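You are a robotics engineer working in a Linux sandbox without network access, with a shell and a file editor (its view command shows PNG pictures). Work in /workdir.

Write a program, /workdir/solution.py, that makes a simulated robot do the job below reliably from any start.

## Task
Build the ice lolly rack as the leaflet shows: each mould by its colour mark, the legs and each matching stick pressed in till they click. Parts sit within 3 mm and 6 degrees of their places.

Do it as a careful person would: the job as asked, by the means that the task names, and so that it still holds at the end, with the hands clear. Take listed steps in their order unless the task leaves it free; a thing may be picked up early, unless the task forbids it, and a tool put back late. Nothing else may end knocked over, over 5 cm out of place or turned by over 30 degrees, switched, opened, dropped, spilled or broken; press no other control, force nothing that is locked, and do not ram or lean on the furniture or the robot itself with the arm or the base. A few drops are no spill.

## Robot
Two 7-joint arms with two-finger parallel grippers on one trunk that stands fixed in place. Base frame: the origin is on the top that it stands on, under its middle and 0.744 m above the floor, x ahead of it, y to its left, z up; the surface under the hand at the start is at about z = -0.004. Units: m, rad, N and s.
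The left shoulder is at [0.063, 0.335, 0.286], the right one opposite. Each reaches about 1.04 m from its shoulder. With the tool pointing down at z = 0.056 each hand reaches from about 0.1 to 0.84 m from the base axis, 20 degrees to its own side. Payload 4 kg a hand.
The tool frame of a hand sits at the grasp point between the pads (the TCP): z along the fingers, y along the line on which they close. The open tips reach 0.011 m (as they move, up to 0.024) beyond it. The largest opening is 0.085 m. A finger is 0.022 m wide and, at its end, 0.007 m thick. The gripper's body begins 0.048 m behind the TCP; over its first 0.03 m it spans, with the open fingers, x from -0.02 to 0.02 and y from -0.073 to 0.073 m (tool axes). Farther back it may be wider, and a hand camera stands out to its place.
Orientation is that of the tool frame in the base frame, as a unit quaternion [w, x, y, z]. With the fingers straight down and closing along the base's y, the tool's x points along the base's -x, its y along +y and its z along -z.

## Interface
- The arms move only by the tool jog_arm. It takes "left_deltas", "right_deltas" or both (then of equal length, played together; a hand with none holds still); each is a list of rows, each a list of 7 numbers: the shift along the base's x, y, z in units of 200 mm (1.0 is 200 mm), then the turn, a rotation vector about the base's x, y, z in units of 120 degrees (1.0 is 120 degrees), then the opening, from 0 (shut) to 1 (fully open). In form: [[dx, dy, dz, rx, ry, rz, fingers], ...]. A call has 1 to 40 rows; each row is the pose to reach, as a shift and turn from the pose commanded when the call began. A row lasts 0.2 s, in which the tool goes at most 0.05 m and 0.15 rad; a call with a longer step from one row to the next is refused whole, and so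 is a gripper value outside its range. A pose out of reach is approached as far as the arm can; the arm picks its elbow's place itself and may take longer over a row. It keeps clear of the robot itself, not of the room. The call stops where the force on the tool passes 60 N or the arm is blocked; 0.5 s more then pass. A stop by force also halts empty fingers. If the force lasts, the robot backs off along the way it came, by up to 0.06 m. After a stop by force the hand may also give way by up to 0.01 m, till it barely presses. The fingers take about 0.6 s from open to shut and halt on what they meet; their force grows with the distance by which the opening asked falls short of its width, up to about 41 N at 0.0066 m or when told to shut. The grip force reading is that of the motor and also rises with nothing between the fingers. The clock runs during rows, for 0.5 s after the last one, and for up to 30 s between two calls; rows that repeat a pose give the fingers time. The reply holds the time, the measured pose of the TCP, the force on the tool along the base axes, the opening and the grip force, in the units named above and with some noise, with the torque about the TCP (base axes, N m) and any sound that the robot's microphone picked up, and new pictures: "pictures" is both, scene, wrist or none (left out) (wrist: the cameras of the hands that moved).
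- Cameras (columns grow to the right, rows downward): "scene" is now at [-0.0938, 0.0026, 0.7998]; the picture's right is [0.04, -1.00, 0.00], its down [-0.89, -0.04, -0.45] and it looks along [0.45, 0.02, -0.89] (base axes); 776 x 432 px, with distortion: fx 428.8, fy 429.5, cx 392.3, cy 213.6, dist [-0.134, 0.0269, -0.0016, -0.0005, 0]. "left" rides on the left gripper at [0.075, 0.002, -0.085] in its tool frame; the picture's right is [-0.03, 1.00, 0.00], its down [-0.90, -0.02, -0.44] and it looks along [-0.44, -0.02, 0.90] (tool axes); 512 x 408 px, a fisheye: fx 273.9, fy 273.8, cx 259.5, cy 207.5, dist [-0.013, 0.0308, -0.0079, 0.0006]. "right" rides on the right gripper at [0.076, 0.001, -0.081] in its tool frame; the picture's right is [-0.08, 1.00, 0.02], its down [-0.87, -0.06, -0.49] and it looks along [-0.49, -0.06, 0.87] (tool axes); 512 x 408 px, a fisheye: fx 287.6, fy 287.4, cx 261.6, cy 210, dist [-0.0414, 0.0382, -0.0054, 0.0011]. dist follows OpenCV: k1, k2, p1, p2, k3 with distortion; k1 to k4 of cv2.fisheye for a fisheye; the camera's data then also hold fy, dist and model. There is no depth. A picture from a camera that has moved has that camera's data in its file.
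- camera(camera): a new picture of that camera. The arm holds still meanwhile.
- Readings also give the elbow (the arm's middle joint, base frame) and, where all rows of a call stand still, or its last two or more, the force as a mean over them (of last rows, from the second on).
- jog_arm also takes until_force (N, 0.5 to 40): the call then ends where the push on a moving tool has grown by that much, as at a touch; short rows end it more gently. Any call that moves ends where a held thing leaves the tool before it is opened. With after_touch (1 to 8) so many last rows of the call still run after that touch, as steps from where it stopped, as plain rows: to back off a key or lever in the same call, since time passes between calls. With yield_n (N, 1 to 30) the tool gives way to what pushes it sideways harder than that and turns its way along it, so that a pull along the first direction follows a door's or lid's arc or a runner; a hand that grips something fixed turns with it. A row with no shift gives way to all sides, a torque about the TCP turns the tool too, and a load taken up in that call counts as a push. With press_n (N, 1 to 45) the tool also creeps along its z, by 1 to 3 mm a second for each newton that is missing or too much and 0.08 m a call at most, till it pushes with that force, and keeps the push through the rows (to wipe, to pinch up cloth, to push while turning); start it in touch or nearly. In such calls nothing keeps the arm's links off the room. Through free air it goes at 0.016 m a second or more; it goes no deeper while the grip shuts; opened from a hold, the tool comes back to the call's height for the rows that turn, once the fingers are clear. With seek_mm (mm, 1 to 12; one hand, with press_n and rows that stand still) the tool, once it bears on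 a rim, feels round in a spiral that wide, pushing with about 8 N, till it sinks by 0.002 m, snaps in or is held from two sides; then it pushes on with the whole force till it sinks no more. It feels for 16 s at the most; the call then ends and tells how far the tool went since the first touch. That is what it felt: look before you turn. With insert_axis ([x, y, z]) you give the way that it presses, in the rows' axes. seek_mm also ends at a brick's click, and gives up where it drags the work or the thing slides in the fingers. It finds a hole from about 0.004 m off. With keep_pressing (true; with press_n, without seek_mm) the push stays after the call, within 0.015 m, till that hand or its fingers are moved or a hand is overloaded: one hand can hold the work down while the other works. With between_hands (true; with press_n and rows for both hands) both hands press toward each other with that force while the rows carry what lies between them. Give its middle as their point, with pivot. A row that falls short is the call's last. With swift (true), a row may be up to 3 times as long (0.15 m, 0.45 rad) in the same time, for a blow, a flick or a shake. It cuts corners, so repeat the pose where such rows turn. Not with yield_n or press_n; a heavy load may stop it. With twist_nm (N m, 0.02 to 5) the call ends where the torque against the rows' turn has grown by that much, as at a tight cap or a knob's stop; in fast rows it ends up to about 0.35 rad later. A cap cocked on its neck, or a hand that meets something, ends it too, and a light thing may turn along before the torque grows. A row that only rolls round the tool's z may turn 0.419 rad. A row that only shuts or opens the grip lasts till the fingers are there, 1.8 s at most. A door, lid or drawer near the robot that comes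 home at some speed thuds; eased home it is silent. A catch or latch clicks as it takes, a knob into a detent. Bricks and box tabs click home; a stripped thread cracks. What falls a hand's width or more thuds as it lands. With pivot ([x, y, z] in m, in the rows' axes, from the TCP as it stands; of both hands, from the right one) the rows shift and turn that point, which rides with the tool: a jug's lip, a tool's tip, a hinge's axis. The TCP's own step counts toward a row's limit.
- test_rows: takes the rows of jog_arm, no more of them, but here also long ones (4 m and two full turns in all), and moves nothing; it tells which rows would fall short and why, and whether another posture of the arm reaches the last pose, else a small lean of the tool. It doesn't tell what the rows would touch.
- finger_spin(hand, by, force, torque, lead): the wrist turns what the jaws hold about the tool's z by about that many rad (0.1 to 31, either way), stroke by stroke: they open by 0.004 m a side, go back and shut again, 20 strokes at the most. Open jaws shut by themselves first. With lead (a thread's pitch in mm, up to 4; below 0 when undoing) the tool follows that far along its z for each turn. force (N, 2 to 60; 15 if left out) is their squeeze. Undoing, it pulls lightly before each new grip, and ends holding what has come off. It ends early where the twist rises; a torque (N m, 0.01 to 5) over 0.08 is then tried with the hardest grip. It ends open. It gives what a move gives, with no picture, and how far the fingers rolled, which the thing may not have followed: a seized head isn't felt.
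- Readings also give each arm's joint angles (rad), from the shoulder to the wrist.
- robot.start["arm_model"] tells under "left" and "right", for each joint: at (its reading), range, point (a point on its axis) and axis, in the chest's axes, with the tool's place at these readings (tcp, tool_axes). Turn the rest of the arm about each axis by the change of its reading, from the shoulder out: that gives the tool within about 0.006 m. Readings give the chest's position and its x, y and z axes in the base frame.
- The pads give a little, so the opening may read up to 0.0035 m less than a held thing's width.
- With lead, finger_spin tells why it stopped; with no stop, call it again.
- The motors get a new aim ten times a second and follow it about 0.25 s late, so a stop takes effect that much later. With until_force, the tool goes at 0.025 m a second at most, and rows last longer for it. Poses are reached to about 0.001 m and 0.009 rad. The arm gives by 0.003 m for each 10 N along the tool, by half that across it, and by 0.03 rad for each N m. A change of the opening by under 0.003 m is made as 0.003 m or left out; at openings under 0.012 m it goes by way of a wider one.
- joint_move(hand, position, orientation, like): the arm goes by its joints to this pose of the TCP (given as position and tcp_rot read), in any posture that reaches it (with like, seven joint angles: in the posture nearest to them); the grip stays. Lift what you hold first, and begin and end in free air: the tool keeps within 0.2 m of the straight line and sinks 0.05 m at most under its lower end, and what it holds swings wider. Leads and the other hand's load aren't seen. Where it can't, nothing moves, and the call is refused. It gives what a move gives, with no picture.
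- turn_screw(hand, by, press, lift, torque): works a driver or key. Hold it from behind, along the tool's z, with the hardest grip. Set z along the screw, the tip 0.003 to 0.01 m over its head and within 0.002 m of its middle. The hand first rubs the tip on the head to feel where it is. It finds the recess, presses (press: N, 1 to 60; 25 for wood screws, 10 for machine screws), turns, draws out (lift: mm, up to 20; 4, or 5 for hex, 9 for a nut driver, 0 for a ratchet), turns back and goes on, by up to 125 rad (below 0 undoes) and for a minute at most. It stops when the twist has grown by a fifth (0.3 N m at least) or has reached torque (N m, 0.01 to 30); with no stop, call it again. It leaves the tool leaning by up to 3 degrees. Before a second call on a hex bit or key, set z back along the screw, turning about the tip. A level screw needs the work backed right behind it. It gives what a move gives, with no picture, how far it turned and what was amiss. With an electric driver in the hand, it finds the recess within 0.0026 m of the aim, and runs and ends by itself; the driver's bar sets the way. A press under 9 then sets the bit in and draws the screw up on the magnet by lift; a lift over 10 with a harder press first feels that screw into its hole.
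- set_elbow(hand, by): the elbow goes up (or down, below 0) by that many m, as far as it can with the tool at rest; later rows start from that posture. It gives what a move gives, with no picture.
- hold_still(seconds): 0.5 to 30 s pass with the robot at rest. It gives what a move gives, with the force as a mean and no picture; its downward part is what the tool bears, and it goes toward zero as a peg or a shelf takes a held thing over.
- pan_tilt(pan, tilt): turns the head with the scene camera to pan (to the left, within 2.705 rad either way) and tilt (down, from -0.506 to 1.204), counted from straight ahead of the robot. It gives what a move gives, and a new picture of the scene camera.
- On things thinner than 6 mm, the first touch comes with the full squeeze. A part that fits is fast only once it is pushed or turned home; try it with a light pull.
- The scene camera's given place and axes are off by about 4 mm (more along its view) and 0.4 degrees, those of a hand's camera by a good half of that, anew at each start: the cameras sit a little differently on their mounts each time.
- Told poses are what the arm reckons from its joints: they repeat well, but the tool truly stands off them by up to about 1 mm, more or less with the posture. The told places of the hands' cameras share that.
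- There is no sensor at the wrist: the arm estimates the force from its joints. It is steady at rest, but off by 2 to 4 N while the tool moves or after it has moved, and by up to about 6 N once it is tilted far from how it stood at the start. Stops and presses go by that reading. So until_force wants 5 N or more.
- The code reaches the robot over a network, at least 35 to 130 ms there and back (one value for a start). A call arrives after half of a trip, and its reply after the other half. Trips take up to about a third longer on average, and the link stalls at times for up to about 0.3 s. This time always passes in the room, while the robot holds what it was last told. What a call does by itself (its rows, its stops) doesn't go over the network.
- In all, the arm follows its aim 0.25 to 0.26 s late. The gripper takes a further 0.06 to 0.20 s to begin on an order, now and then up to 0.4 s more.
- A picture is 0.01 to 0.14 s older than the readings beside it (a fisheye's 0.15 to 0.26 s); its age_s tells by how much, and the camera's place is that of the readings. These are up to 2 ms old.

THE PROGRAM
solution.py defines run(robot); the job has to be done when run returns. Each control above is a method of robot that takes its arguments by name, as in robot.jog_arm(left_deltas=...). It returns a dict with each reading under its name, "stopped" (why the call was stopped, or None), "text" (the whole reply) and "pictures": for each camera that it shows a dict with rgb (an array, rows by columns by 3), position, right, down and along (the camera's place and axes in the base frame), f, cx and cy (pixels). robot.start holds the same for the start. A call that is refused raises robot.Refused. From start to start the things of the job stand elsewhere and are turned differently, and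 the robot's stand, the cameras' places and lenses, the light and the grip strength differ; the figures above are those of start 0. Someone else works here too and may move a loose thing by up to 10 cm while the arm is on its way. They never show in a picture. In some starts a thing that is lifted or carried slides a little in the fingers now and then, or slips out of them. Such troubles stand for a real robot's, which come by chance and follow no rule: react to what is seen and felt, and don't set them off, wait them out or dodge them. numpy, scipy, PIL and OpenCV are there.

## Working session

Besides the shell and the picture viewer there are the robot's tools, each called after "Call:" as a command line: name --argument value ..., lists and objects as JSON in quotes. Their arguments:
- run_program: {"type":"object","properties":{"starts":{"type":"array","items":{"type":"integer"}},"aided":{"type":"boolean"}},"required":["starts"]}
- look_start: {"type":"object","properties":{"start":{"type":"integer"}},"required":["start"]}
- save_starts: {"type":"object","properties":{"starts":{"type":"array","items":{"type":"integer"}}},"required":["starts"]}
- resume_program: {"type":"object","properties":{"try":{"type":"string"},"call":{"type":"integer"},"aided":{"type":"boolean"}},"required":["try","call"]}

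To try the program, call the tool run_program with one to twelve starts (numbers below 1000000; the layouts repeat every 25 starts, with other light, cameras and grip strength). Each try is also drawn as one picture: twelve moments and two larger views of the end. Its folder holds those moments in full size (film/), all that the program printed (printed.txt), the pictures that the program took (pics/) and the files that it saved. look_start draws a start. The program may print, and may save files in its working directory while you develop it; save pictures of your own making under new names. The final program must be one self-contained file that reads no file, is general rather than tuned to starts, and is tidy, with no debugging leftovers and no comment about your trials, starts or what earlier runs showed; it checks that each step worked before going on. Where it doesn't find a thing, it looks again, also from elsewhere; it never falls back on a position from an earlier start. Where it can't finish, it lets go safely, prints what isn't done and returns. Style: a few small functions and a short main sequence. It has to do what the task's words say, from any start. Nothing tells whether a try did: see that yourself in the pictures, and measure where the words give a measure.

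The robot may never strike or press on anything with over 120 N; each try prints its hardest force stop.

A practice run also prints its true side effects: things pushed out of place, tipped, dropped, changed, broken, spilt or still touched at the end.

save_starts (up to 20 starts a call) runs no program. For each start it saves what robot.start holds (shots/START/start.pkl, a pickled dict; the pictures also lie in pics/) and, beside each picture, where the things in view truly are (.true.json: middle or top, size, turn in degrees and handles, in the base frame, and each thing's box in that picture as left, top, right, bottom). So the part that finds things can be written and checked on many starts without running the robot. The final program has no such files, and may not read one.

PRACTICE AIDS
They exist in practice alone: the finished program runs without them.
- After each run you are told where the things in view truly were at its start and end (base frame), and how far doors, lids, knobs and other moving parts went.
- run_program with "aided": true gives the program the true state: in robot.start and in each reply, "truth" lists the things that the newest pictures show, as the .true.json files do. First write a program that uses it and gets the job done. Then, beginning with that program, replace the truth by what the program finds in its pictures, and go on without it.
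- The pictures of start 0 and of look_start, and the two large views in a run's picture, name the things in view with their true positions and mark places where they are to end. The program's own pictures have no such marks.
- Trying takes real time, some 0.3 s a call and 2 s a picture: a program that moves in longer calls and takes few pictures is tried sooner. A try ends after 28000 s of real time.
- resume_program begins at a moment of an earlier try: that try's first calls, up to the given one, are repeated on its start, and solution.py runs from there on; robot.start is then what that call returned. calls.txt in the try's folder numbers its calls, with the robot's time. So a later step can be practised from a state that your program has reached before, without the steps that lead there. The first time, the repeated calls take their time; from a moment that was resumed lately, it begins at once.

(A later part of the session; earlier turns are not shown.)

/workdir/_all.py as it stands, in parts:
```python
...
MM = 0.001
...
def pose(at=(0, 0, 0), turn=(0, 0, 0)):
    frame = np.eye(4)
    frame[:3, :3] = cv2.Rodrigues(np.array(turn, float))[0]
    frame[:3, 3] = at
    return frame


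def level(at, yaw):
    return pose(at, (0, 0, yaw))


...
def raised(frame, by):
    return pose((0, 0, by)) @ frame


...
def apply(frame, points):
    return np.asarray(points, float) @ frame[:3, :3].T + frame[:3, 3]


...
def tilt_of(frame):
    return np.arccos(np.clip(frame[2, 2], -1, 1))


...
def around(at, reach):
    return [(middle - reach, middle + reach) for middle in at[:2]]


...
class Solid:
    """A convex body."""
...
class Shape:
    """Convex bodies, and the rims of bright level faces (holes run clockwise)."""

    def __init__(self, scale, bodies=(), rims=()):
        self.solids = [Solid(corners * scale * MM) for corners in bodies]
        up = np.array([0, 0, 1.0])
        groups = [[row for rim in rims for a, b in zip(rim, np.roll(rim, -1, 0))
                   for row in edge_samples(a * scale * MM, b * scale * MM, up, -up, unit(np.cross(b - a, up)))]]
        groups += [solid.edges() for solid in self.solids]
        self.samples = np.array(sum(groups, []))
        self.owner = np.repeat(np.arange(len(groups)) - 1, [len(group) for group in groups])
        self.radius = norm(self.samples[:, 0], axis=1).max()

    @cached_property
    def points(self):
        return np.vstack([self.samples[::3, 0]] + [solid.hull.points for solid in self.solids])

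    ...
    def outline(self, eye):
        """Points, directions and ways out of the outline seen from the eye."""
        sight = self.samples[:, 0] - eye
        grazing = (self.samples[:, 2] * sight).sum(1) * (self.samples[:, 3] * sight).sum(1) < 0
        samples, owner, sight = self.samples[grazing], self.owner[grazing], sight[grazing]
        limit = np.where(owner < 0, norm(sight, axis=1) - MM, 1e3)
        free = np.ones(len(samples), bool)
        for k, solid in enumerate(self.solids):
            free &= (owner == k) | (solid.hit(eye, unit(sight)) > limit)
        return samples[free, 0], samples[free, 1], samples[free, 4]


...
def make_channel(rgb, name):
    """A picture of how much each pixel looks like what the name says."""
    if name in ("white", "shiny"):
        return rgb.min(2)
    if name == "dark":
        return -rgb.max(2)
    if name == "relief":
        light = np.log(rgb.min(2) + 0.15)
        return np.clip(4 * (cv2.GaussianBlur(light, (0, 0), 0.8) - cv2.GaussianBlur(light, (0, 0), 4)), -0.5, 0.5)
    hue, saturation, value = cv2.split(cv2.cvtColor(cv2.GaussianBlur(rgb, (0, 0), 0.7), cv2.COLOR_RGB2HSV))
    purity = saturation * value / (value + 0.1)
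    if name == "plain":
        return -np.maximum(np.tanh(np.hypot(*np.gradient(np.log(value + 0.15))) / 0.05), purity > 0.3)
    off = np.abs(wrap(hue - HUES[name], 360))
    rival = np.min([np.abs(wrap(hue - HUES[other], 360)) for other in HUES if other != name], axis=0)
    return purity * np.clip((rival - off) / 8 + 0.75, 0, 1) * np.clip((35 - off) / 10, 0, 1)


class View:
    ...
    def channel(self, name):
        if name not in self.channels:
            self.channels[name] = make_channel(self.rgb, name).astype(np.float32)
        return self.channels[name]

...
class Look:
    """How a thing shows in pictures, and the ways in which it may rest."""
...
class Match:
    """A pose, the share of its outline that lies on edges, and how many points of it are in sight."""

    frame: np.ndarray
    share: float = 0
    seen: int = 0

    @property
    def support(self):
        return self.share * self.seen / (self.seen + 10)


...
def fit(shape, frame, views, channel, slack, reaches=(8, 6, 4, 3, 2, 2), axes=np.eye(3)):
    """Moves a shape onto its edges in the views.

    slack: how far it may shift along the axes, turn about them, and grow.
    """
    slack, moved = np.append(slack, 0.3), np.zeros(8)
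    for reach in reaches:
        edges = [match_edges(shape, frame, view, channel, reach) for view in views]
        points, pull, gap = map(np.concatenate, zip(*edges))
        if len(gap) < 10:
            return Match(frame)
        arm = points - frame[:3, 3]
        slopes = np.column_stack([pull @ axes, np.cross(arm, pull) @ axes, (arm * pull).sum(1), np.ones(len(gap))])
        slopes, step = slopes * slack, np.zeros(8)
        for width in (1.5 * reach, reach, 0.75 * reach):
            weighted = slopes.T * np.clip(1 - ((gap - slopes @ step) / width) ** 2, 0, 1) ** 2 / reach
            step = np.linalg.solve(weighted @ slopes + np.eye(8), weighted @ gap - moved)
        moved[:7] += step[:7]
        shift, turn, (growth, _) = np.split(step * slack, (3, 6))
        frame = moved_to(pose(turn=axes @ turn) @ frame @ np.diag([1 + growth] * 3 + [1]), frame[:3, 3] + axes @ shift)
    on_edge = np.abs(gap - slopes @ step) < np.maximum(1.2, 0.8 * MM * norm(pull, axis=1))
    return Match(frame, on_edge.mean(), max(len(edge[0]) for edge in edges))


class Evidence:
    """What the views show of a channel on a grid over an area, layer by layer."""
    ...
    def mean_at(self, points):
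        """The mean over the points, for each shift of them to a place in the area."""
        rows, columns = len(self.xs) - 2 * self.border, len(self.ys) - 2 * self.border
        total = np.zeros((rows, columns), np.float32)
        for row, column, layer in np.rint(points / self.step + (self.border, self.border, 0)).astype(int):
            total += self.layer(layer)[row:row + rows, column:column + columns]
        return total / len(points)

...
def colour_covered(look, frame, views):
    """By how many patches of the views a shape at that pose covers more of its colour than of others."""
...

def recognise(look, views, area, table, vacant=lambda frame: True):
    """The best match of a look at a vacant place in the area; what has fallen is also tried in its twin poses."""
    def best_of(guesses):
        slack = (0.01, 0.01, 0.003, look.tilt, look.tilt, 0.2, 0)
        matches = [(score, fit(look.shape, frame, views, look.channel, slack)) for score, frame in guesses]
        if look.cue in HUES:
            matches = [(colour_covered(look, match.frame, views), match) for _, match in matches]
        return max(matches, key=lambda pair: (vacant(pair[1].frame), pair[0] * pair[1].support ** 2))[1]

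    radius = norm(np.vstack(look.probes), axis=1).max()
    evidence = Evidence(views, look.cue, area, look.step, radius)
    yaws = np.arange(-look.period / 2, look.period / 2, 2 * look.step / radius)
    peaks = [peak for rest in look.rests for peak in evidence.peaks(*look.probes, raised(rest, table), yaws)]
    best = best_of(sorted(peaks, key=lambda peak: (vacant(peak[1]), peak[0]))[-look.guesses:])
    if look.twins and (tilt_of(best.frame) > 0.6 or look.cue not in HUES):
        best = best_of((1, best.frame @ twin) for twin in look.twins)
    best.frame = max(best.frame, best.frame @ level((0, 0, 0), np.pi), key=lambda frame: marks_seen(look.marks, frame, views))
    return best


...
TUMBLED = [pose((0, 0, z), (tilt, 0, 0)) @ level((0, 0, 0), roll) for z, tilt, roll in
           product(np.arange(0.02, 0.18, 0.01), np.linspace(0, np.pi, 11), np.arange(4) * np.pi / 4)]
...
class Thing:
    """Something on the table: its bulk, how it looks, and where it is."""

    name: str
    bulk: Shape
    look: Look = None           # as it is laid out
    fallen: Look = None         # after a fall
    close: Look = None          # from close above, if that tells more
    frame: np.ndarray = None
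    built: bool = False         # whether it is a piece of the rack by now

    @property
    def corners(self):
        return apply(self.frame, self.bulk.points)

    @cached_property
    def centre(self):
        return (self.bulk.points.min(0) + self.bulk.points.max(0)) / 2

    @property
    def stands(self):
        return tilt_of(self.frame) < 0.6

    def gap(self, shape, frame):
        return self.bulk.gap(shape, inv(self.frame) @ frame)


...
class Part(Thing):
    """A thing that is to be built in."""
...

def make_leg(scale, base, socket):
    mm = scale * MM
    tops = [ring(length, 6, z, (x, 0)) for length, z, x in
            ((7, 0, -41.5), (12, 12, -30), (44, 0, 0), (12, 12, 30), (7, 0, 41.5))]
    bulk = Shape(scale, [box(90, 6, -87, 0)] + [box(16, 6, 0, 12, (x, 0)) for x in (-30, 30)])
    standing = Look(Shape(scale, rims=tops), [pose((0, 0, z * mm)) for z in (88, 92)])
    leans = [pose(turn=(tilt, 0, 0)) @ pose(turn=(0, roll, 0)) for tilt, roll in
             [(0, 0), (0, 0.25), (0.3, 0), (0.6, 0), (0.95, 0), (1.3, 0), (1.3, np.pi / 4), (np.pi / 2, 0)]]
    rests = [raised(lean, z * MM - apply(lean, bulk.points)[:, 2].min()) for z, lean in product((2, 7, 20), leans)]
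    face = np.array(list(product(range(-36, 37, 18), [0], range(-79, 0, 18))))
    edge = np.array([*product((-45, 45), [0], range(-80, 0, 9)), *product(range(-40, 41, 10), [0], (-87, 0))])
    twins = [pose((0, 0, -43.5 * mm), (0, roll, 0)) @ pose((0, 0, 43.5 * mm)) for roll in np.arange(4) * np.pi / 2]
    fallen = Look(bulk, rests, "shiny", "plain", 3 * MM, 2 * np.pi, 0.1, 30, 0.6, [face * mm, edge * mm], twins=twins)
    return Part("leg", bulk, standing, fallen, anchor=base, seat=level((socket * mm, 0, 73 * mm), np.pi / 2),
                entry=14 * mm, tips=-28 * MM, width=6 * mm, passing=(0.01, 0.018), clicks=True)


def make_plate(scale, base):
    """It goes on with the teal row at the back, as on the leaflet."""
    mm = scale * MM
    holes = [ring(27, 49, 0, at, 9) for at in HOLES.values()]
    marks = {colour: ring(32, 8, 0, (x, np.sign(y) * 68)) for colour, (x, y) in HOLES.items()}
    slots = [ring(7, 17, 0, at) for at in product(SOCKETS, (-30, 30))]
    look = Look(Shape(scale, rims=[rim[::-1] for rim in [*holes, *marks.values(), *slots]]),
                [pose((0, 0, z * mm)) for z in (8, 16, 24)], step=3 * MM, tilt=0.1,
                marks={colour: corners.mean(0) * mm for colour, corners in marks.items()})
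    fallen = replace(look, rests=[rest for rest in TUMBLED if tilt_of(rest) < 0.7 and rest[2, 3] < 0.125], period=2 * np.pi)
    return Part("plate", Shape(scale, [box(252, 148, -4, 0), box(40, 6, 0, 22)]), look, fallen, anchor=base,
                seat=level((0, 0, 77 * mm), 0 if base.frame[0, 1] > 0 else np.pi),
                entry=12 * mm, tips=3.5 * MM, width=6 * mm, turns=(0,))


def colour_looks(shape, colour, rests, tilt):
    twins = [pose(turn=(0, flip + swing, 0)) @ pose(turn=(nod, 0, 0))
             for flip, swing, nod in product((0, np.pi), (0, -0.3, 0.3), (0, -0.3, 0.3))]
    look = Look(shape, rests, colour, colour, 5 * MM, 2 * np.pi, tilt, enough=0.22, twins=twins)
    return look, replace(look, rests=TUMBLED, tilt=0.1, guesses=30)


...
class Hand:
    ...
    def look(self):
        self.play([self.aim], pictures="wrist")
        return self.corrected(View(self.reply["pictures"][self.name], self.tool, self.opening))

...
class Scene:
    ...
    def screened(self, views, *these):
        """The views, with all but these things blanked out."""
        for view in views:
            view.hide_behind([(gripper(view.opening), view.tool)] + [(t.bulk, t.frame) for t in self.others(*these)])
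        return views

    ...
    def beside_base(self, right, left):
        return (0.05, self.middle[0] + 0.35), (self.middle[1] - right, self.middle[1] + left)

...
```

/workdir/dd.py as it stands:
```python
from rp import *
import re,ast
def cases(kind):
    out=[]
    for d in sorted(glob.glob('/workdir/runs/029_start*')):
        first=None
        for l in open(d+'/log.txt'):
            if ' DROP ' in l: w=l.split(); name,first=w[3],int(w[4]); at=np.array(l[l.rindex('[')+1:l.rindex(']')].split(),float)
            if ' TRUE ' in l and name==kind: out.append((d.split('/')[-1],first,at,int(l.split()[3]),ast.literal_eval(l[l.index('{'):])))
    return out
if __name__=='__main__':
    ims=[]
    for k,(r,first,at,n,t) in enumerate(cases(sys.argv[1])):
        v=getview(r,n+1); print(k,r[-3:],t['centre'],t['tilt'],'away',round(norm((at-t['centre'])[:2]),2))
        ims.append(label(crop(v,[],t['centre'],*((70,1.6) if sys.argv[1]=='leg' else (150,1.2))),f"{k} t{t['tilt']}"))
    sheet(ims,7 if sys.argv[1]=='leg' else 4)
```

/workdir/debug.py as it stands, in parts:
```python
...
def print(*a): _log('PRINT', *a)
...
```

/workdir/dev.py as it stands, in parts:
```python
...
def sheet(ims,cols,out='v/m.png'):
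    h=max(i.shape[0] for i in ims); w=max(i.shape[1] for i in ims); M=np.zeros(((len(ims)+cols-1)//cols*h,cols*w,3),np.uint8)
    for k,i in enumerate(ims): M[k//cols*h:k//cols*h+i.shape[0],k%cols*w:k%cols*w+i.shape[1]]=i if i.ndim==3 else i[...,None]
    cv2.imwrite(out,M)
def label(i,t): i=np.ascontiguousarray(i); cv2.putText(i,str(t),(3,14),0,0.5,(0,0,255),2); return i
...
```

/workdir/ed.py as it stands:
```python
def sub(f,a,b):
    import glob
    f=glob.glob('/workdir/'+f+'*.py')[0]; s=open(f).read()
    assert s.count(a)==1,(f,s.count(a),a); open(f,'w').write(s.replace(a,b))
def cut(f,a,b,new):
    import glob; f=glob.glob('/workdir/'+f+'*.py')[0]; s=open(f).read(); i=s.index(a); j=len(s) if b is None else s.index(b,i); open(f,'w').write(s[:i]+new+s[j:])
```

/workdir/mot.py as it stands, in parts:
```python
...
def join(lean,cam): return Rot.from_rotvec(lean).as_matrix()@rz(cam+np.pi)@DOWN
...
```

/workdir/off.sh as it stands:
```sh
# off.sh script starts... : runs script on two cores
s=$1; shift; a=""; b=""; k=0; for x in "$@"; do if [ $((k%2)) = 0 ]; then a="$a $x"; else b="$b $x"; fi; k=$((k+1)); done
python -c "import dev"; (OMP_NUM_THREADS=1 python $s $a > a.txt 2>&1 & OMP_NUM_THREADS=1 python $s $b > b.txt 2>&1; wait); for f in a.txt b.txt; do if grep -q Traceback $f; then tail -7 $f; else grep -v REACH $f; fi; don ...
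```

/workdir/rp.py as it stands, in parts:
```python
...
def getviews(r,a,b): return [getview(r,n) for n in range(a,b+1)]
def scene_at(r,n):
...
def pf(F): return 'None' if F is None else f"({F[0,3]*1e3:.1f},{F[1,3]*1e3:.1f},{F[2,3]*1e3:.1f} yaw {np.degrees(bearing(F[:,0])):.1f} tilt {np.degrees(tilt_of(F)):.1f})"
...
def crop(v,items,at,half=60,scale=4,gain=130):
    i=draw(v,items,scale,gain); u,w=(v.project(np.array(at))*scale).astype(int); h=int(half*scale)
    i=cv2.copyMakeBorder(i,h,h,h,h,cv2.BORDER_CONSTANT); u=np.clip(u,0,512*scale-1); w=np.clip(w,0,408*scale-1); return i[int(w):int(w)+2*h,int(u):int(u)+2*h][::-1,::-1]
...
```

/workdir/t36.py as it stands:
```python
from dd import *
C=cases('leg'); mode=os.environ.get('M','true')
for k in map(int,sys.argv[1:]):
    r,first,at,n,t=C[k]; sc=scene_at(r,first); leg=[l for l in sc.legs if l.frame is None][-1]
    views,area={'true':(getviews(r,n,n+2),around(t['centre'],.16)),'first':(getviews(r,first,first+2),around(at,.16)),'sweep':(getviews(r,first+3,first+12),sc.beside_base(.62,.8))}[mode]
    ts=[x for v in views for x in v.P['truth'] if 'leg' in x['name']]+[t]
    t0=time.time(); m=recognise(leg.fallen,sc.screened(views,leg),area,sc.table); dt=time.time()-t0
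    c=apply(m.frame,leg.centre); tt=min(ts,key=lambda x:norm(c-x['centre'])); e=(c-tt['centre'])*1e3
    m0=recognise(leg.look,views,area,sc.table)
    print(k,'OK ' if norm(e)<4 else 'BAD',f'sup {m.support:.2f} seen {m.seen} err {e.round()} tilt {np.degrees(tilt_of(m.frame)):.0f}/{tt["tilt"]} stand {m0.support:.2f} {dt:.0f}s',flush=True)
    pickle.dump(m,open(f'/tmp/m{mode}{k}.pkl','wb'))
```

View /workdir/v/m.png

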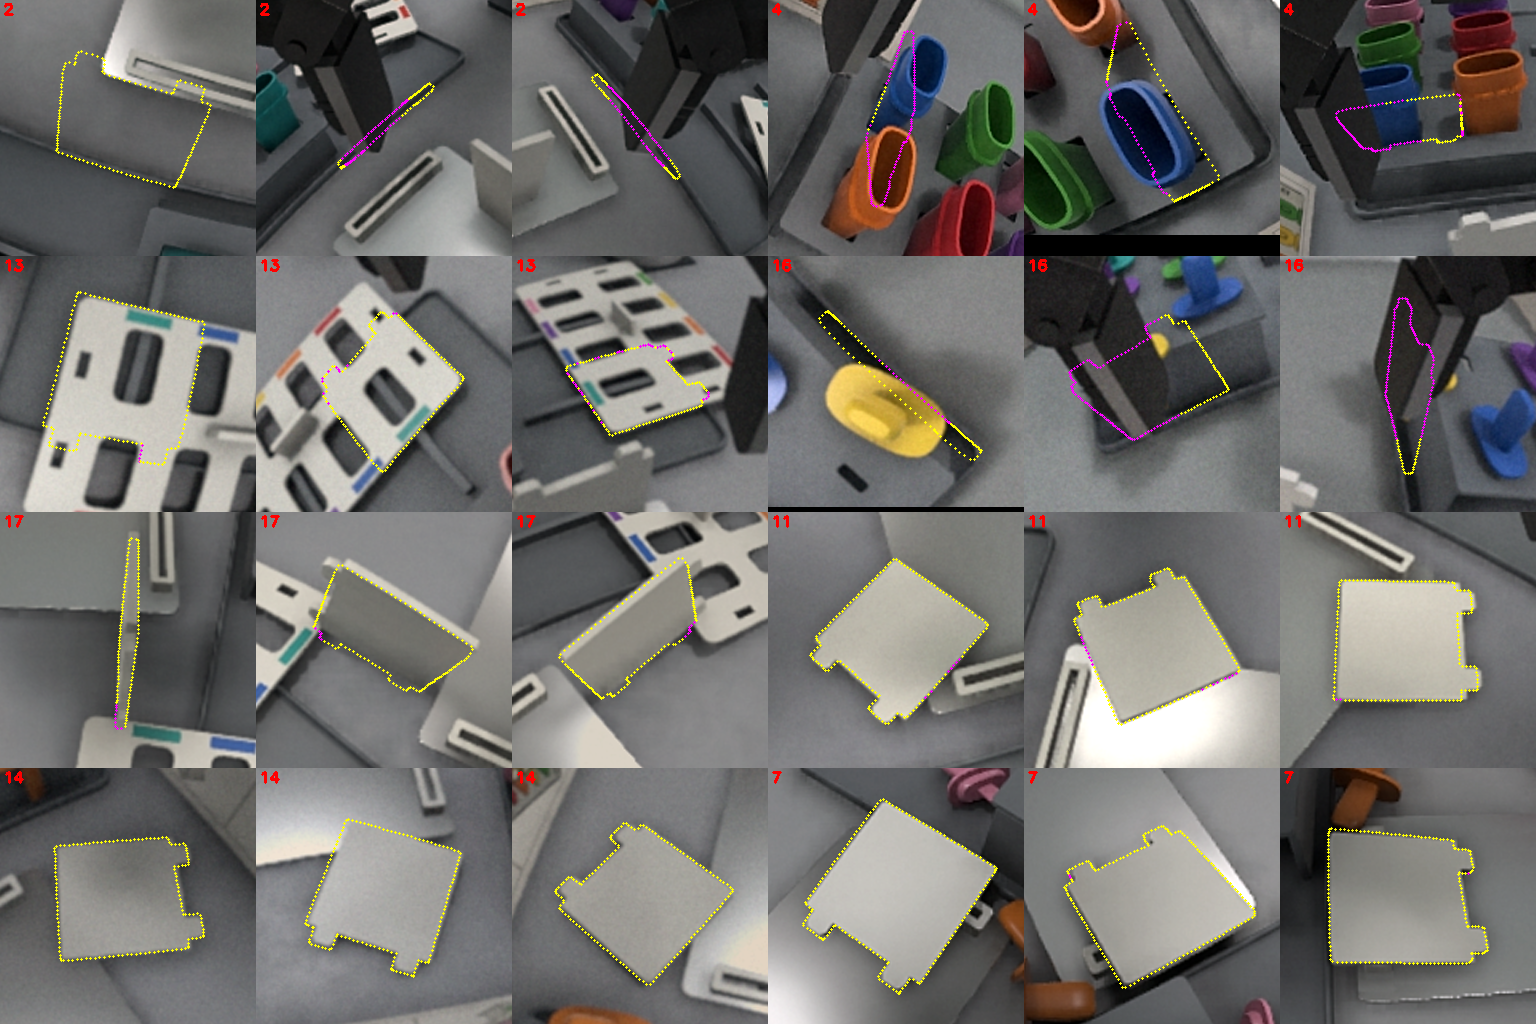

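```bash
cd /workdir && cat > e6.py <<'E'
from ed import *
sub('p2_','''    if name == "plain":
        return -np.maximum(np.tanh(np.hypot(*np.gradient(np.log(value + 0.15))) / 0.05), purity > 0.3)
''','''    if name in ("plain", "blank"):      # what is blank is plain and light
        rough = np.maximum(np.tanh(np.hypot(*np.gradient(np.log(value + 0.15))) / 0.05), purity > 0.3)
        return -np.maximum(rough, np.clip(3.5 - 5 * value, 0, name == "blank"))
''')
sub('p2_','''def recognise(look''','''def blank_share(shape, frame, views):
    """The share of a shape's image that is blank in the views; what is hidden of it counts a little against that."""
    blank = total = 1e-6
    for view in views:
        depth = view.depth(shape, frame, -MM)
        shade = cv2.resize(view.channel("blank"), depth.shape[::-1])
        blank += (shade[depth < view.free] > -0.45).sum()
        total += 0.75 * (depth < view.free).sum() + 0.25 * np.isfinite(depth).sum()
    return blank / total


def recognise(look''')
sub('p2_','''    return Match(frame, on_edge.mean(), max(''','''    share = on_edge.mean() * (min(1, blank_share(shape, frame, views) / 0.7) if channel == "shiny" and shape.solids else 1)
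    return Match(frame, share, max(''')
sub('p3_','''"shiny", "plain", 3 * MM, 2 * np.pi, 0.1, 30, 0.6,''','''"shiny", "blank", 3 * MM, 2 * np.pi, 0.1, 96, 0.5,''')
E
python e6.py; sed -i 's/stand {m0.support:.2f}/blank {blank_share(leg.bulk,m.frame,views):.2f} stand {m0.support:.2f}/' t36.py; sh off.sh t36.py $(seq 0 21) | sort -n
```

```text
0 OK  sup 0.85 seen 114 err [ 1. -0.  1.] tilt 85/85 blank 0.83 stand 0.27 2s
1 OK  sup 0.75 seen 134 err [1. 0. 4.] tilt 83/85 blank 0.88 stand 0.28 2s
2 BAD sup 0.55 seen 132 err [  13. -144.  -10.] tilt 41/90 blank 0.69 stand 0.35 2s
3 OK  sup 0.74 seen 135 err [-0. -0.  0.] tilt 103/101 blank 0.91 stand 0.50 2s
4 BAD sup 0.37 seen 103 err [  73. -149.  -36.] tilt 87/0 blank 0.48 stand 0.78 2s
5 OK  sup 0.79 seen 132 err [ 0. -0. -1.] tilt 90/90 blank 0.92 stand 0.48 2s
6 OK  sup 0.71 seen 161 err [-0.  0.  1.] tilt 90/90 blank 0.72 stand 0.25 2s
7 OK  sup 0.67 seen 162 err [ 1. -1. -1.] tilt 105/103 blank 0.92 stand 0.28 2s
8 OK  sup 0.83 seen 119 err [ 1. -1. -2.] tilt 72/74 blank 0.83 stand 0.24 2s
9 OK  sup 0.76 seen 156 err [1. 0. 1.] tilt 89/90 blank 0.90 stand 0.47 2s
10 OK  sup 0.81 seen 157 err [-0. -0.  1.] tilt 75/75 blank 0.90 stand 0.27 2s
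11 OK  sup 0.61 seen 139 err [ 1.  0. -3.] tilt 93/94 blank 0.91 stand 0.30 2s
12 OK  sup 0.82 seen 142 err [-1.  0.  1.] tilt 96/95 blank 0.92 stand 0.28 2s
13 BAD sup 0.41 seen 130 err [-107. -108.  -36.] tilt 91/0 blank 0.57 stand 0.34 2s
14 OK  sup 0.60 seen 142 err [-0. -0.  2.] tilt 94/93 blank 0.90 stand 0.32 2s
15 OK  sup 0.86 seen 141 err [-3. -1. -1.] tilt 91/90 blank 0.79 stand 0.30 2s
16 BAD sup 0.41 seen 97 err [ -57. -166.  -29.] tilt 93/90 blank 0.72 stand 0.52 2s
17 BAD sup 0.63 seen 119 err [  2.  -1. -11.] tilt 165/75 blank 0.79 stand 0.32 2s
18 OK  sup 0.73 seen 118 err [ 0. -1.  1.] tilt 99/98 blank 0.93 stand 0.47 2s
19 OK  sup 0.71 seen 132 err [-0. -1.  0.] tilt 89/90 blank 0.88 stand 0.26 2s
20 OK  sup 0.81 seen 152 err [ 1.  1. -1.] tilt 89/90 blank 0.91 stand 0.40 2s
21 OK  sup 0.86 seen 152 err [0. 0. 1.] tilt 89/90 blank 0.91 stand 0.30 2s
```

```bash
cd /workdir && cat > t38.py <<'E'
from dd import *
C=cases('leg'); ims=[]
for k in map(int,sys.argv[1:]):
    r,first,at,n,t=C[k]; sc=scene_at(r,first); leg=[l for l in sc.legs if l.frame is None][-1]; L=leg.fallen
    views=sc.screened(getviews(r,n,n+2),leg)
    G=[level(t['centre'],y)@pose(turn=(0,np.radians(t['tilt']),0))@pose(-leg.centre) for y in np.arange(0,6.28,.1)]
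    m=max((fit(leg.bulk,g,views,'shiny',(.003,.003,.003,.03,.03,.1,0)) for g in G),key=lambda m:m.support)
    ev=Evidence(views,'blank',around(t['centre'],0.001),L.step,0.1)
    sc_=[ev.mean_at(apply(m.frame,p)-np.append(t['centre'][:2],0)).mean() for p in L.probes]
    m1=fit(leg.look.shape,m.frame,views,'white',(.003,.003,.003,0,0,.1,0))
    print(k,f'{m.support:.2f}',pf(m.frame),'z',(m.frame[2,3]-sc.table)/sc.size,'blank',round(blank_share(leg.bulk,m.frame,views),2),sc_,'tops',m1.support)
    pickle.dump(m,open(f'/tmp/true{k}.pkl','wb'))
    for v in views: ims.append(label(crop(v,[(leg.bulk,m.frame)],apply(m.frame,leg.centre),80,1.6),k))
    for v in views:
        v.rgb=np.repeat((1+v.channel('blank'))[...,None]*1.9,3,2); ims.append(crop(v,[],apply(m.frame,leg.centre),80,1.6))
sheet(ims,6)
E
python t38.py 2 4 13 16
```

```text
2 0.53 (316.8,-106.2,32.3 yaw 89.3 tilt 88.8) z 0.04456519716034356 blank 0.62 [np.float32(-0.35480705), np.float32(-0.37369135)] tops 0.22916666666666669
4 0.74 (378.0,39.8,86.6 yaw -177.8 tilt 0.3) z 0.09301106745891168 blank 0.66 [np.float32(-0.3546297), np.float32(-0.5543477)] tops 0.7840909090909091
13 0.55 (320.1,13.8,85.9 yaw 176.2 tilt 1.2) z 0.0974405404017103 blank 0.71 [np.float32(-0.2514807), np.float32(-0.35149485)] tops 0.6136363636363636
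16 0.80 (331.6,671.5,39.8 yaw -159.5 tilt 89.9) z 0.04569803853837096 blank 0.71 [np.float32(-0.33716592), np.float32(-0.50122035)] tops 0.3333333333333333
```

View /workdir/v/m.png

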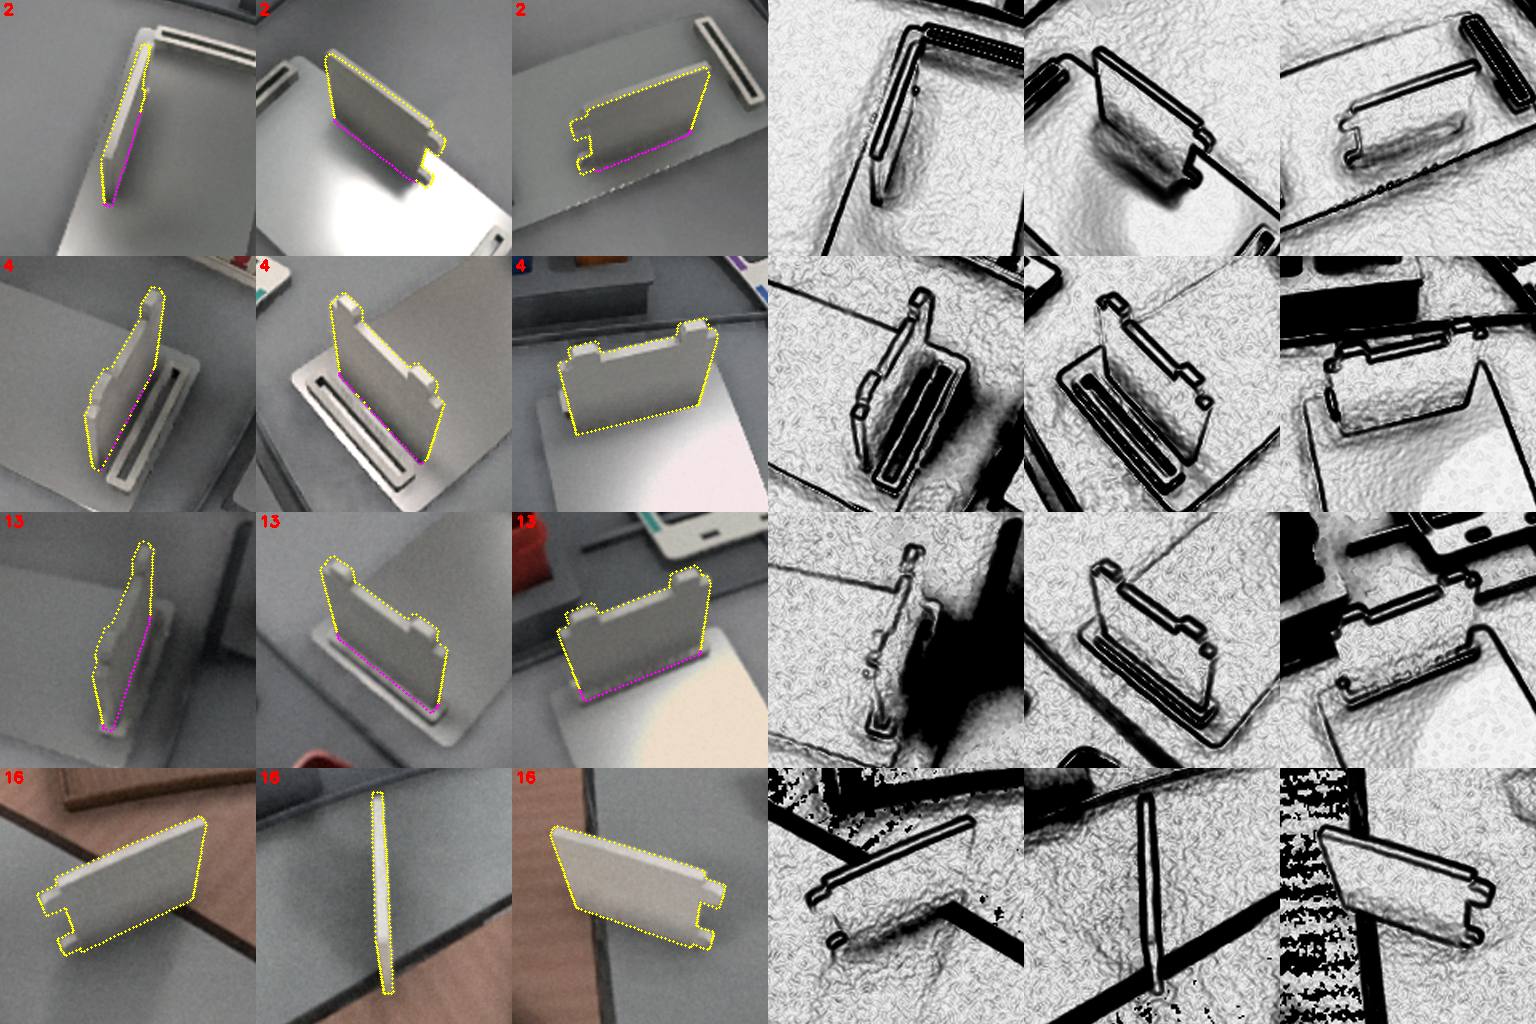

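```bash
cd /workdir && cat > e7.py <<'E'
from ed import *
sub('p1_','''    """Convex bodies, and the rims of bright level faces (holes run clockwise)."""

    def __init__(self, scale, bodies=(), rims=()):
        self.solids = [Solid(corners * scale * MM) for corners in bodies]
''','''    """Convex bodies, and the rims of bright level faces (holes run clockwise).

    Of angular bodies, the edges within the outline show as well.
    """

    def __init__(self, scale, bodies=(), rims=(), angular=False):
        self.solids, self.angular = [Solid(corners * scale * MM) for corners in bodies], angular
''')
sub('p1_','''        grazing = (self.samples[:, 2] * sight).sum(1) * (self.samples[:, 3] * sight).sum(1) < 0
        samples, owner, sight = self.samples[grazing], self.owner[grazing], sight[grazing]
        limit = np.where(owner < 0, norm(sight, axis=1) - MM, 1e3)
''','''        faces = ((self.samples[:, 2:4] * sight[:, None]).sum(2) < 0).sum(1)
        shown = (faces > 0) if self.angular else (faces == 1)
        samples, owner, sight = self.samples[shown], self.owner[shown], sight[shown]
        limit = np.where((owner < 0) | self.angular, norm(sight, axis=1) + np.where(owner < 0, -MM, MM), 1e3)
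''')
cut('p3_','    leans = [pose(turn=(tilt','    return Part("leg"','')
sub('p3_','''standing, fallen, anchor=base''','''standing, fallen_leg(scale, bulk), anchor=base''')
sub('p3_','''(x, 0)) for x in (-30, 30)])
''','''(x, 0)) for x in (-30, 30)], angular=True)
''')
sub('p3_','''def make_leg(''','''def fallen_leg(scale, bulk):
    """A leg that lies or leans shows by its blank face; one that has landed on an edge, by the edge on top."""
    def rests(turns, heights):
        leans = [pose(turn=(tilt, 0, 0)) @ pose(turn=(0, roll, 0)) for tilt, roll in turns]
        return [raised(lean, z * MM - apply(lean, bulk.points)[:, 2].min()) for z, lean in product(heights, leans)]

    def points(*grids):
        return np.array([point for grid in grids for point in product(*grid)]) * scale * MM

    across, up, middle = range(-40, 41, 10), range(-80, 0, 9), pose((0, 0, -43.5 * scale * MM))
    face, rim = points((across[::2], [0], up[::2])), points(((-45, 45), [0], up), (across, [0], (-87, 0)))
    turns = [(0.3, 0), (0.6, 0), (0.95, 0), (1.3, 0), (1.3, np.pi / 4), (np.pi / 2, 0)]
    lying = Look(bulk, rests(turns, (2, 7, 20)), "shiny", "blank", 3 * MM, 2 * np.pi, 0.1, 60, 0.45, [face, rim],
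                 twins=[middle @ pose(turn=(0, roll, 0)) @ inv(middle) for roll in np.arange(4) * np.pi / 2])
    return lying, replace(lying, rests=rests(product([0], (0, 0.13, 0.26)), (0, 4, 8, 12, 17)), cue="relief", step=2 * MM,
                          tilt=0.05, guesses=15, probes=[points((across, (-1, 1), [0])), points((across, (-7, 7), [0]))])


def make_leg(''')
sub('p3_','    fallen: Look = None         # after a fall','    fallen: tuple = ()          # after a fall')
sub('p3_','look, fallen, anchor=base,\n                seat=level((0, 0, 77','look, (fallen,), anchor=base,\n                seat=level((0, 0, 77')
sub('p3_','return look, replace(look, rests=TUMBLED, tilt=0.1, guesses=30)','return look, (replace(look, rests=TUMBLED, tilt=0.1, guesses=30),)')
E
python e7.py; cat > t36.py <<'E'
from dd import *
C=cases('leg')+[('028_start300',32,np.array([.33,-.497,0]),32,dict(centre=[.111,-.504,.064],tilt=163)),('028_start308',26,np.array([.343,.218,0]),26,dict(centre=[.33,.218,.063],tilt=12))]; mode=os.environ.get('M','true')
for k in map(int,sys.argv[1:]):
    r,first,at,n,t=C[k]; sc=scene_at(r,first); leg=([l for l in sc.legs if l.frame is None] or [[l for l in sc.legs if not l.built][0]])[-1]
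    views,area={'true':(getviews(r,n,n+2),around(t['centre'],.16)),'first':(getviews(r,first,first+2),around(at,.16)),'sweep':(getviews(r,first+3,first+12),sc.beside_base(.62,.8))}[mode]
    ts=[x for v in views for x in v.P['truth'] if 'leg' in x['name']]+[t]
    out=[];ms=[]
    for look in (leg.look,*leg.fallen):
        t0=time.time(); m=recognise(look,sc.screened(views,leg),area,sc.table); dt=time.time()-t0
        c=apply(m.frame,leg.centre); tt=min(ts,key=lambda x:norm(c-x['centre'])); e=(c-tt['centre'])*1e3
        out.append(f'{"OK " if norm(e)<4.5 else "-- "}{m.support:.2f} b{blank_share(leg.bulk,m.frame,views):.2f} e{norm(e):3.0f} t{np.degrees(tilt_of(m.frame)):3.0f}/{tt["tilt"]:3} {dt:.0f}s'); ms.append(m)
    print(f'{k:2}',' | '.join(out),flush=True)
    pickle.dump(max(ms,key=lambda m:m.support),open(f'/tmp/m{mode}{k}.pkl','wb'))
E
sh off.sh t36.py $(seq 0 23) | sort -n
```

```text
 0 -- 0.27 b0.30 e 58 t  0/ 85 0s | OK 0.77 b0.83 e  1 t 85/ 85 1s | -- 0.48 b0.56 e 99 t156/  0 1s
 1 -- 0.28 b0.40 e 73 t  0/ 85 0s | OK 0.69 b0.88 e  2 t 85/ 85 1s | -- 0.27 b0.46 e 83 t  4/ 85 1s
 2 -- 0.35 b0.55 e125 t  0/ 90 0s | -- 0.60 b0.66 e150 t138/ 90 1s | OK 0.61 b0.60 e  1 t 90/ 90 1s
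 3 -- 0.50 b0.47 e199 t  0/101 0s | OK 0.76 b0.90 e  1 t100/101 1s | OK 0.67 b0.60 e  1 t 90/ 90 1s
 4 OK 0.78 b0.65 e  1 t  0/  0 0s | -- 0.36 b0.44 e163 t 94/  0 1s | -- 0.16 b0.22 e153 t162/  0 1s
 5 -- 0.48 b0.56 e 94 t  0/  0 0s | OK 0.77 b0.93 e  3 t 90/ 90 1s | -- 0.45 b0.62 e 99 t  1/  0 1s
 6 -- 0.25 b0.08 e164 t  0/ 90 0s | OK 0.63 b0.72 e  1 t 90/ 90 1s | -- 0.19 b0.39 e182 t 88/ 90 1s
 7 -- 0.28 b0.53 e164 t  0/103 0s | OK 0.63 b0.93 e  3 t103/103 2s | -- 0.25 b0.69 e156 t 93/103 1s
 8 -- 0.24 b0.37 e 71 t  0/ 77 0s | OK 0.75 b0.83 e  2 t 72/ 74 1s | -- 0.38 b0.71 e 40 t 72/ 74 1s
 9 -- 0.47 b0.33 e176 t  0/ 90 0s | OK 0.71 b0.90 e  1 t 90/ 90 1s | -- 0.30 b0.36 e166 t 95/ 90 1s
10 -- 0.27 b0.17 e132 t  0/ 75 0s | OK 0.82 b0.90 e  1 t 75/ 75 2s | -- 0.34 b0.43 e114 t 95/ 90 1s
11 -- 0.30 b0.69 e115 t  0/ 94 0s | OK 0.63 b0.92 e  3 t 94/ 94 1s | -- 0.22 b0.31 e192 t170/ 94 1s
12 -- 0.28 b0.59 e199 t  0/ 94 0s | OK 0.73 b0.92 e  1 t 95/ 95 1s | -- 0.39 b0.60 e191 t169/ 94 1s
13 -- 0.34 b0.31 e151 t  0/  0 0s | -- 0.40 b0.56 e157 t 90/  0 1s | -- 0.25 b0.43 e146 t 89/  0 1s
14 -- 0.32 b0.23 e197 t  0/ 93 0s | OK 0.60 b0.91 e  2 t 93/ 93 1s | -- 0.20 b0.57 e171 t  6/ 93 1s
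15 -- 0.30 b0.44 e167 t  0/ 90 0s | OK 0.72 b0.75 e  2 t 91/ 90 1s | -- 0.24 b0.83 e120 t104/ 90 1s
16 -- 0.52 b0.71 e 21 t  0/ 90 0s | -- 0.43 b0.76 e219 t 96/ 90 2s | OK 0.77 b0.71 e  1 t 90/ 90 1s
17 -- 0.32 b0.46 e147 t  0/ 75 0s | -- 0.40 b0.58 e203 t 89/ 75 1s | OK 0.71 b0.78 e  0 t 75/ 75 1s
18 -- 0.47 b0.04 e159 t  0/ 98 0s | OK 0.67 b0.92 e  1 t 97/ 98 1s | -- 0.15 b0.26 e148 t 12/ 98 1s
19 -- 0.26 b0.38 e 59 t  0/ 94 0s | OK 0.68 b0.89 e  1 t 90/ 90 1s | -- 0.41 b0.69 e 60 t171/ 94 1s
20 -- 0.40 b0.25 e150 t  0/ 90 0s | OK 0.78 b0.92 e  2 t 90/ 90 2s | -- 0.22 b0.27 e148 t 87/ 90 1s
21 -- 0.30 b0.09 e195 t  0/ 90 0s | OK 0.80 b0.91 e  0 t 90/ 90 2s | -- 0.41 b0.55 e173 t167/ 90 1s
22 -- 0.51 b0.54 e 15 t  0/163 0s | -- 0.50 b0.65 e164 t 84/163 2s | -- 0.62 b0.57 e 22 t180/163 1s
23 -- 0.41 b0.62 e135 t  0/  0 0s | -- 0.38 b0.79 e 78 t 88/ 12 1s | -- 0.30 b0.70 e171 t 16/ 12 1s
```

```bash
cd /workdir && cat > e8.py <<'E'
from ed import *
cut('p3_','    return lying, replace(lying','def make_leg','''    on_edge = replace(lying, rests=rests(product([0], (0, 0.1, 0.2, 0.3)), (0, 4, 8, 12)), cue="relief", step=2 * MM, tilt=0.05)
    strip = [points((across, (-1, 1), [0])), points((across, (-7, 7), [0]))]
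    return lying, replace(on_edge, probes=strip), replace(on_edge, probes=standing.probes)


''')
sub('p3_','def fallen_leg(scale, bulk)','def fallen_leg(scale, bulk, standing)')
sub('p3_','fallen_leg(scale, bulk),','fallen_leg(scale, bulk, standing),')
E
python e8.py; sh off.sh t36.py $(seq 0 23) | sort -n | cut -c1-200 | sed 's/ [0-9]s//g'
```

```text
 0 -- 0.27 b0.30 e 58 t  0/ 85 | OK 0.77 b0.83 e  1 t 85/ 85 | -- 0.46 b0.51 e 90 t105/  0 | -- 0.32 b0.40 e 89 t 74/  0
 1 -- 0.28 b0.40 e 73 t  0/ 85 | OK 0.69 b0.88 e  2 t 85/ 85 | -- 0.38 b0.43 e124 t164/ 95 | -- 0.40 b0.44 e125 t164/ 95
 2 -- 0.35 b0.55 e125 t  0/ 90 | -- 0.60 b0.66 e150 t138/ 90 | OK 0.61 b0.60 e  1 t 90/ 90 | -- 0.33 b0.61 e124 t  2/ 90
 3 -- 0.50 b0.47 e199 t  0/101 | OK 0.76 b0.90 e  1 t100/101 | OK 0.67 b0.60 e  1 t 90/ 90 | -- 0.33 b0.57 e113 t 73/ 90
 4 OK 0.78 b0.65 e  1 t  0/  0 | -- 0.36 b0.44 e163 t 94/  0 | -- 0.37 b0.62 e  9 t 13/  0 | OK 0.73 b0.65 e  1 t  0/  0
 5 -- 0.48 b0.56 e 94 t  0/  0 | OK 0.77 b0.93 e  3 t 90/ 90 | -- 0.46 b0.64 e101 t  1/  0 | -- 0.45 b0.65 e100 t 90/  0
 6 -- 0.25 b0.08 e164 t  0/ 90 | OK 0.63 b0.72 e  1 t 90/ 90 | -- 0.33 b0.48 e159 t 19/  0 | -- 0.25 b0.35 e122 t167/  0
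 7 -- 0.28 b0.53 e164 t  0/103 | OK 0.63 b0.93 e  3 t103/103 | -- 0.30 b0.78 e151 t 13/103 | -- 0.28 b0.42 e164 t177/103
 8 -- 0.24 b0.37 e 71 t  0/ 77 | OK 0.75 b0.83 e  2 t 72/ 74 | -- 0.46 b0.62 e 42 t163/ 74 | -- 0.37 b0.66 e154 t 89/ 74
 9 -- 0.47 b0.33 e176 t  0/ 90 | OK 0.71 b0.90 e  1 t 90/ 90 | -- 0.26 b0.30 e187 t179/ 90 | -- 0.40 b0.53 e151 t168/ 90
10 -- 0.27 b0.17 e132 t  0/ 75 | OK 0.82 b0.90 e  1 t 75/ 75 | -- 0.35 b0.49 e121 t164/ 90 | -- 0.40 b0.44 e126 t103/ 90
11 -- 0.30 b0.69 e115 t  0/ 94 | OK 0.63 b0.92 e  3 t 94/ 94 | -- 0.43 b0.66 e121 t 93/ 94 | -- 0.39 b0.75 e153 t108/ 94
12 -- 0.28 b0.59 e199 t  0/ 94 | OK 0.73 b0.92 e  1 t 95/ 95 | -- 0.40 b0.60 e196 t 83/ 94 | -- 0.41 b0.59 e191 t168/ 94
13 -- 0.34 b0.31 e151 t  0/  0 | -- 0.40 b0.56 e157 t 90/  0 | -- 0.32 b0.44 e147 t171/  0 | -- 0.53 b0.75 e 11 t179/  0
14 -- 0.32 b0.23 e197 t  0/ 93 | OK 0.60 b0.91 e  2 t 93/ 93 | -- 0.27 b0.59 e168 t  8/ 93 | -- 0.28 b0.41 e180 t 21/ 93
15 -- 0.30 b0.44 e167 t  0/ 90 | OK 0.72 b0.75 e  2 t 91/ 90 | -- 0.28 b0.71 e144 t 92/  0 | -- 0.36 b0.79 e136 t 17/ 90
16 -- 0.52 b0.71 e 21 t  0/ 90 | -- 0.43 b0.76 e219 t 96/ 90 | OK 0.77 b0.71 e  1 t 90/ 90 | OK 0.77 b0.71 e  1 t 90/ 90
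17 -- 0.32 b0.46 e147 t  0/ 75 | -- 0.40 b0.58 e203 t 89/ 75 | OK 0.71 b0.78 e  0 t 75/ 75 | OK 0.71 b0.78 e  0 t 76/ 75
18 -- 0.47 b0.04 e159 t  0/ 98 | OK 0.67 b0.92 e  1 t 97/ 98 | -- 0.37 b0.59 e105 t177/ 75 | -- 0.38 b0.45 e127 t  8/ 75
19 -- 0.26 b0.38 e 59 t  0/ 94 | OK 0.68 b0.89 e  1 t 90/ 90 | -- 0.41 b0.69 e 60 t171/ 94 | -- 0.35 b0.61 e 61 t163/ 94
20 -- 0.40 b0.25 e150 t  0/ 90 | OK 0.78 b0.92 e  2 t 90/ 90 | -- 0.41 b0.64 e135 t  6/ 90 | -- 0.42 b0.68 e130 t176/ 90
21 -- 0.30 b0.09 e195 t  0/ 90 | OK 0.80 b0.91 e  0 t 90/ 90 | -- 0.26 b0.50 e181 t 10/ 90 | -- 0.39 b0.55 e166 t166/ 90
22 -- 0.51 b0.54 e 15 t  0/163 | -- 0.50 b0.65 e164 t 84/163 | -- 0.62 b0.57 e 22 t180/163 | -- 0.62 b0.57 e 22 t180/163
23 -- 0.41 b0.62 e135 t  0/  0 | -- 0.38 b0.79 e 78 t 88/ 12 | OK 0.74 b0.77 e  1 t 13/ 12 | -- 0.74 b0.78 e 12 t168/ 12
```

```bash
cd /workdir && cat > e9.py <<'E'
from ed import *
sub('p2_','''    """A pose, the share of its outline that lies on edges, and how many points of it are in sight."""

    frame: np.ndarray
    share: float = 0
    seen: int = 0
''','''    """A pose, and how well the views bear it out."""

    frame: np.ndarray
    share: float = 0    # of the outline's points that lie on edges
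    hits: int = 0       # their number
    seen: int = 0       # the most points in sight in one view
''')
sub('p2_','Match(frame, share, max(','Match(frame, share, on_edge.sum(), max(')
sub('p2_','''            matches = [(colour_covered(look, match.frame, views), match) for _, match in matches]
''','''            matches = [(colour_covered(look, match.frame, views), match) for _, match in matches]
        elif look.channel == "shiny":
            matches = [(match.hits, match) for _, match in matches]
''')
E
python e9.py; sed -i 's/ b{blank_share(leg.bulk,m.frame,views):.2f}//; s/ t{np.degrees(tilt_of(m.frame)):3.0f}\/{tt\["tilt"\]:3}//' t36.py; for m in true first sweep; do M=$m sh off.sh t36.py $(seq 0 21) $( [ $m != sweep ] && echo 22 23 ) | sort -n | sed 's/ [0-9]*s//g; s/0\././g; s/ e */ /g' > /tmp/$m.txt; done; paste /tmp/true.txt /tmp/first.txt /tmp/sweep.txt; tail -1 a.txt
```

```text
 0 -- .27 58 | OK .76 1 | -- .46 90 | -- .32 89	 0 OK .79 1 | OK .74 0 | OK .63 2 | OK .64 2	 0 -- .31 421 | OK .61 1 | -- .15 486 | OK .15 2
 1 -- .28 73 | OK .69 2 | -- .38 125 | -- .40 124	 1 -- .31 75 | OK .68 2 | -- .36 78 | -- .39 77	 1 -- .37 526 | -- .69 11 | -- .27 511 | -- .23 303
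 2 -- .35 125 | -- .60 150 | OK .61 1 | -- .38 110	 2 OK .79 1 | -- .39 63 | -- .12 187 | -- .13 187	 2 -- .44 221 | -- .34 317 | OK .54 1 | OK .54 1
 3 -- .50 199 | OK .76 1 | OK .67 1 | -- .47 174	 3 -- .40 9 | OK .68 1 | OK .60 1 | OK .61 1	 3 -- .41 315 | OK .76 1 | OK .56 0 | OK .56 0
 4 OK .78 1 | -- .36 163 | -- .37 9 | OK .73 1	 4 OK .76 1 | -- .31 156 | -- .31 181 | OK .70 2	 4 OK .82 2 | -- .10 231 | -- .31 237 | -- .39 234
 5 -- .48 94 | OK .77 3 | -- .46 101 | -- .45 103	 5 -- .52 108 | OK .77 3 | -- .49 114 | -- .48 110	 5 OK .70 1 | OK .74 2 | -- .24 293 | OK .40 2
 6 -- .25 164 | OK .62 1 | -- .33 159 | -- .25 122	 6 OK .80 1 | -- .34 252 | -- .25 183 | -- .28 175	 6 -- .40 504 | -- .38 635 | -- .24 497 | -- .23 542
 7 -- .28 164 | OK .63 3 | -- .31 199 | -- .38 168	 7 -- .30 109 | OK .75 1 | -- .50 101 | -- .57 103	 7 -- .38 415 | OK .73 1 | -- .24 423 | -- .29 413
 8 -- .24 71 | OK .76 2 | -- .44 44 | -- .37 154	 8 -- .56 200 | OK .75 2 | -- .50 214 | -- .47 201	 8 -- .33 190 | OK .78 1 | -- .18 445 | -- .21 611
 9 -- .47 176 | OK .71 1 | -- .34 163 | -- .30 166	 9 -- .44 133 | OK .80 1 | -- .31 96 | -- .34 127	 9 OK .83 1 | OK .72 0 | -- .25 376 | -- .20 278
10 -- .27 132 | OK .81 1 | -- .34 122 | -- .40 126	10 -- .24 71 | OK .76 0 | -- .32 146 | -- .22 127	10 -- .40 254 | OK .71 1 | -- .19 84 | -- .14 242
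11 -- .30 115 | OK .63 3 | -- .43 121 | -- .43 125	11 -- .33 154 | OK .80 1 | -- .43 159 | -- .43 156	11 -- .42 235 | OK .73 1 | -- .20 297 | -- .14 224
12 -- .28 199 | OK .73 1 | -- .30 169 | -- .33 165	12 -- .23 53 | OK .74 2 | -- .35 168 | -- .36 50	12 -- .43 360 | OK .69 1 | -- .19 274 | -- .06 365
13 -- .34 151 | -- .35 133 | -- .32 167 | OK .53 2	13 -- .40 154 | -- .35 157 | -- .39 137 | OK .51 2	13 -- .36 147 | -- .29 292 | -- .24 91 | OK .54 1
14 -- .32 197 | OK .60 2 | -- .26 144 | -- .28 180	14 -- .39 128 | OK .65 3 | -- .34 320 | -- .32 128	14 -- .37 352 | OK .69 2 | -- .23 124 | OK .47 2
15 -- .30 167 | OK .72 2 | -- .28 144 | -- .36 136	15 OK .82 0 | OK .72 1 | -- .37 36 | -- .35 43	15 -- .29 240 | OK .55 1 | -- .30 372 | -- .20 12
16 -- .52 21 | -- .43 219 | OK .77 1 | OK .77 1	16 -- .27 218 | -- .45 194 | -- .36 213 | -- .24 143	16 -- .55 10 | -- .40 307 | OK .64 1 | OK .63 1
17 -- .32 147 | -- .36 109 | OK .71 0 | OK .72 0	17 -- .44 222 | -- .48 104 | OK .62 1 | OK .62 1	17 -- .30 213 | -- .51 279 | OK .55 1 | OK .55 1
18 -- .47 159 | OK .67 1 | -- .37 144 | -- .38 127	18 -- .25 47 | OK .75 1 | -- .28 51 | -- .34 59	18 -- .48 9 | OK .78 2 | OK .38 1 | OK .39 1
19 -- .26 59 | OK .68 1 | -- .41 60 | -- .25 164	19 -- .29 177 | OK .65 2 | -- .18 143 | -- .23 184	19 -- .35 65 | OK .64 1 | -- .06 271 | -- .18 78
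20 -- .40 150 | OK .78 3 | -- .41 135 | -- .40 132	20 -- .35 83 | OK .81 1 | -- .30 51 | -- .40 112	20 -- .37 244 | OK .76 1 | -- .07 268 | -- .18 381
21 -- .30 195 | OK .80 0 | -- .26 181 | -- .39 166	21 -- .29 183 | OK .79 1 | -- .35 192 | -- .33 170	21 -- .29 332 | OK .72 1 | -- .09 260 | -- .24 167
22 -- .51 15 | -- .50 164 | -- .60 22 | -- .62 22	22 -- .25 233 | -- .49 164 | -- .37 59 | -- .26 243	
23 -- .41 135 | -- .38 78 | OK .74 1 | OK .74 1	23 -- .41 135 | -- .51 80 | OK .74 1 | OK .74 1	
20 -- 0.37 e244 2s | OK 0.76 e  1 9s | -- 0.07 e268 9s | -- 0.18 e381 19s
```

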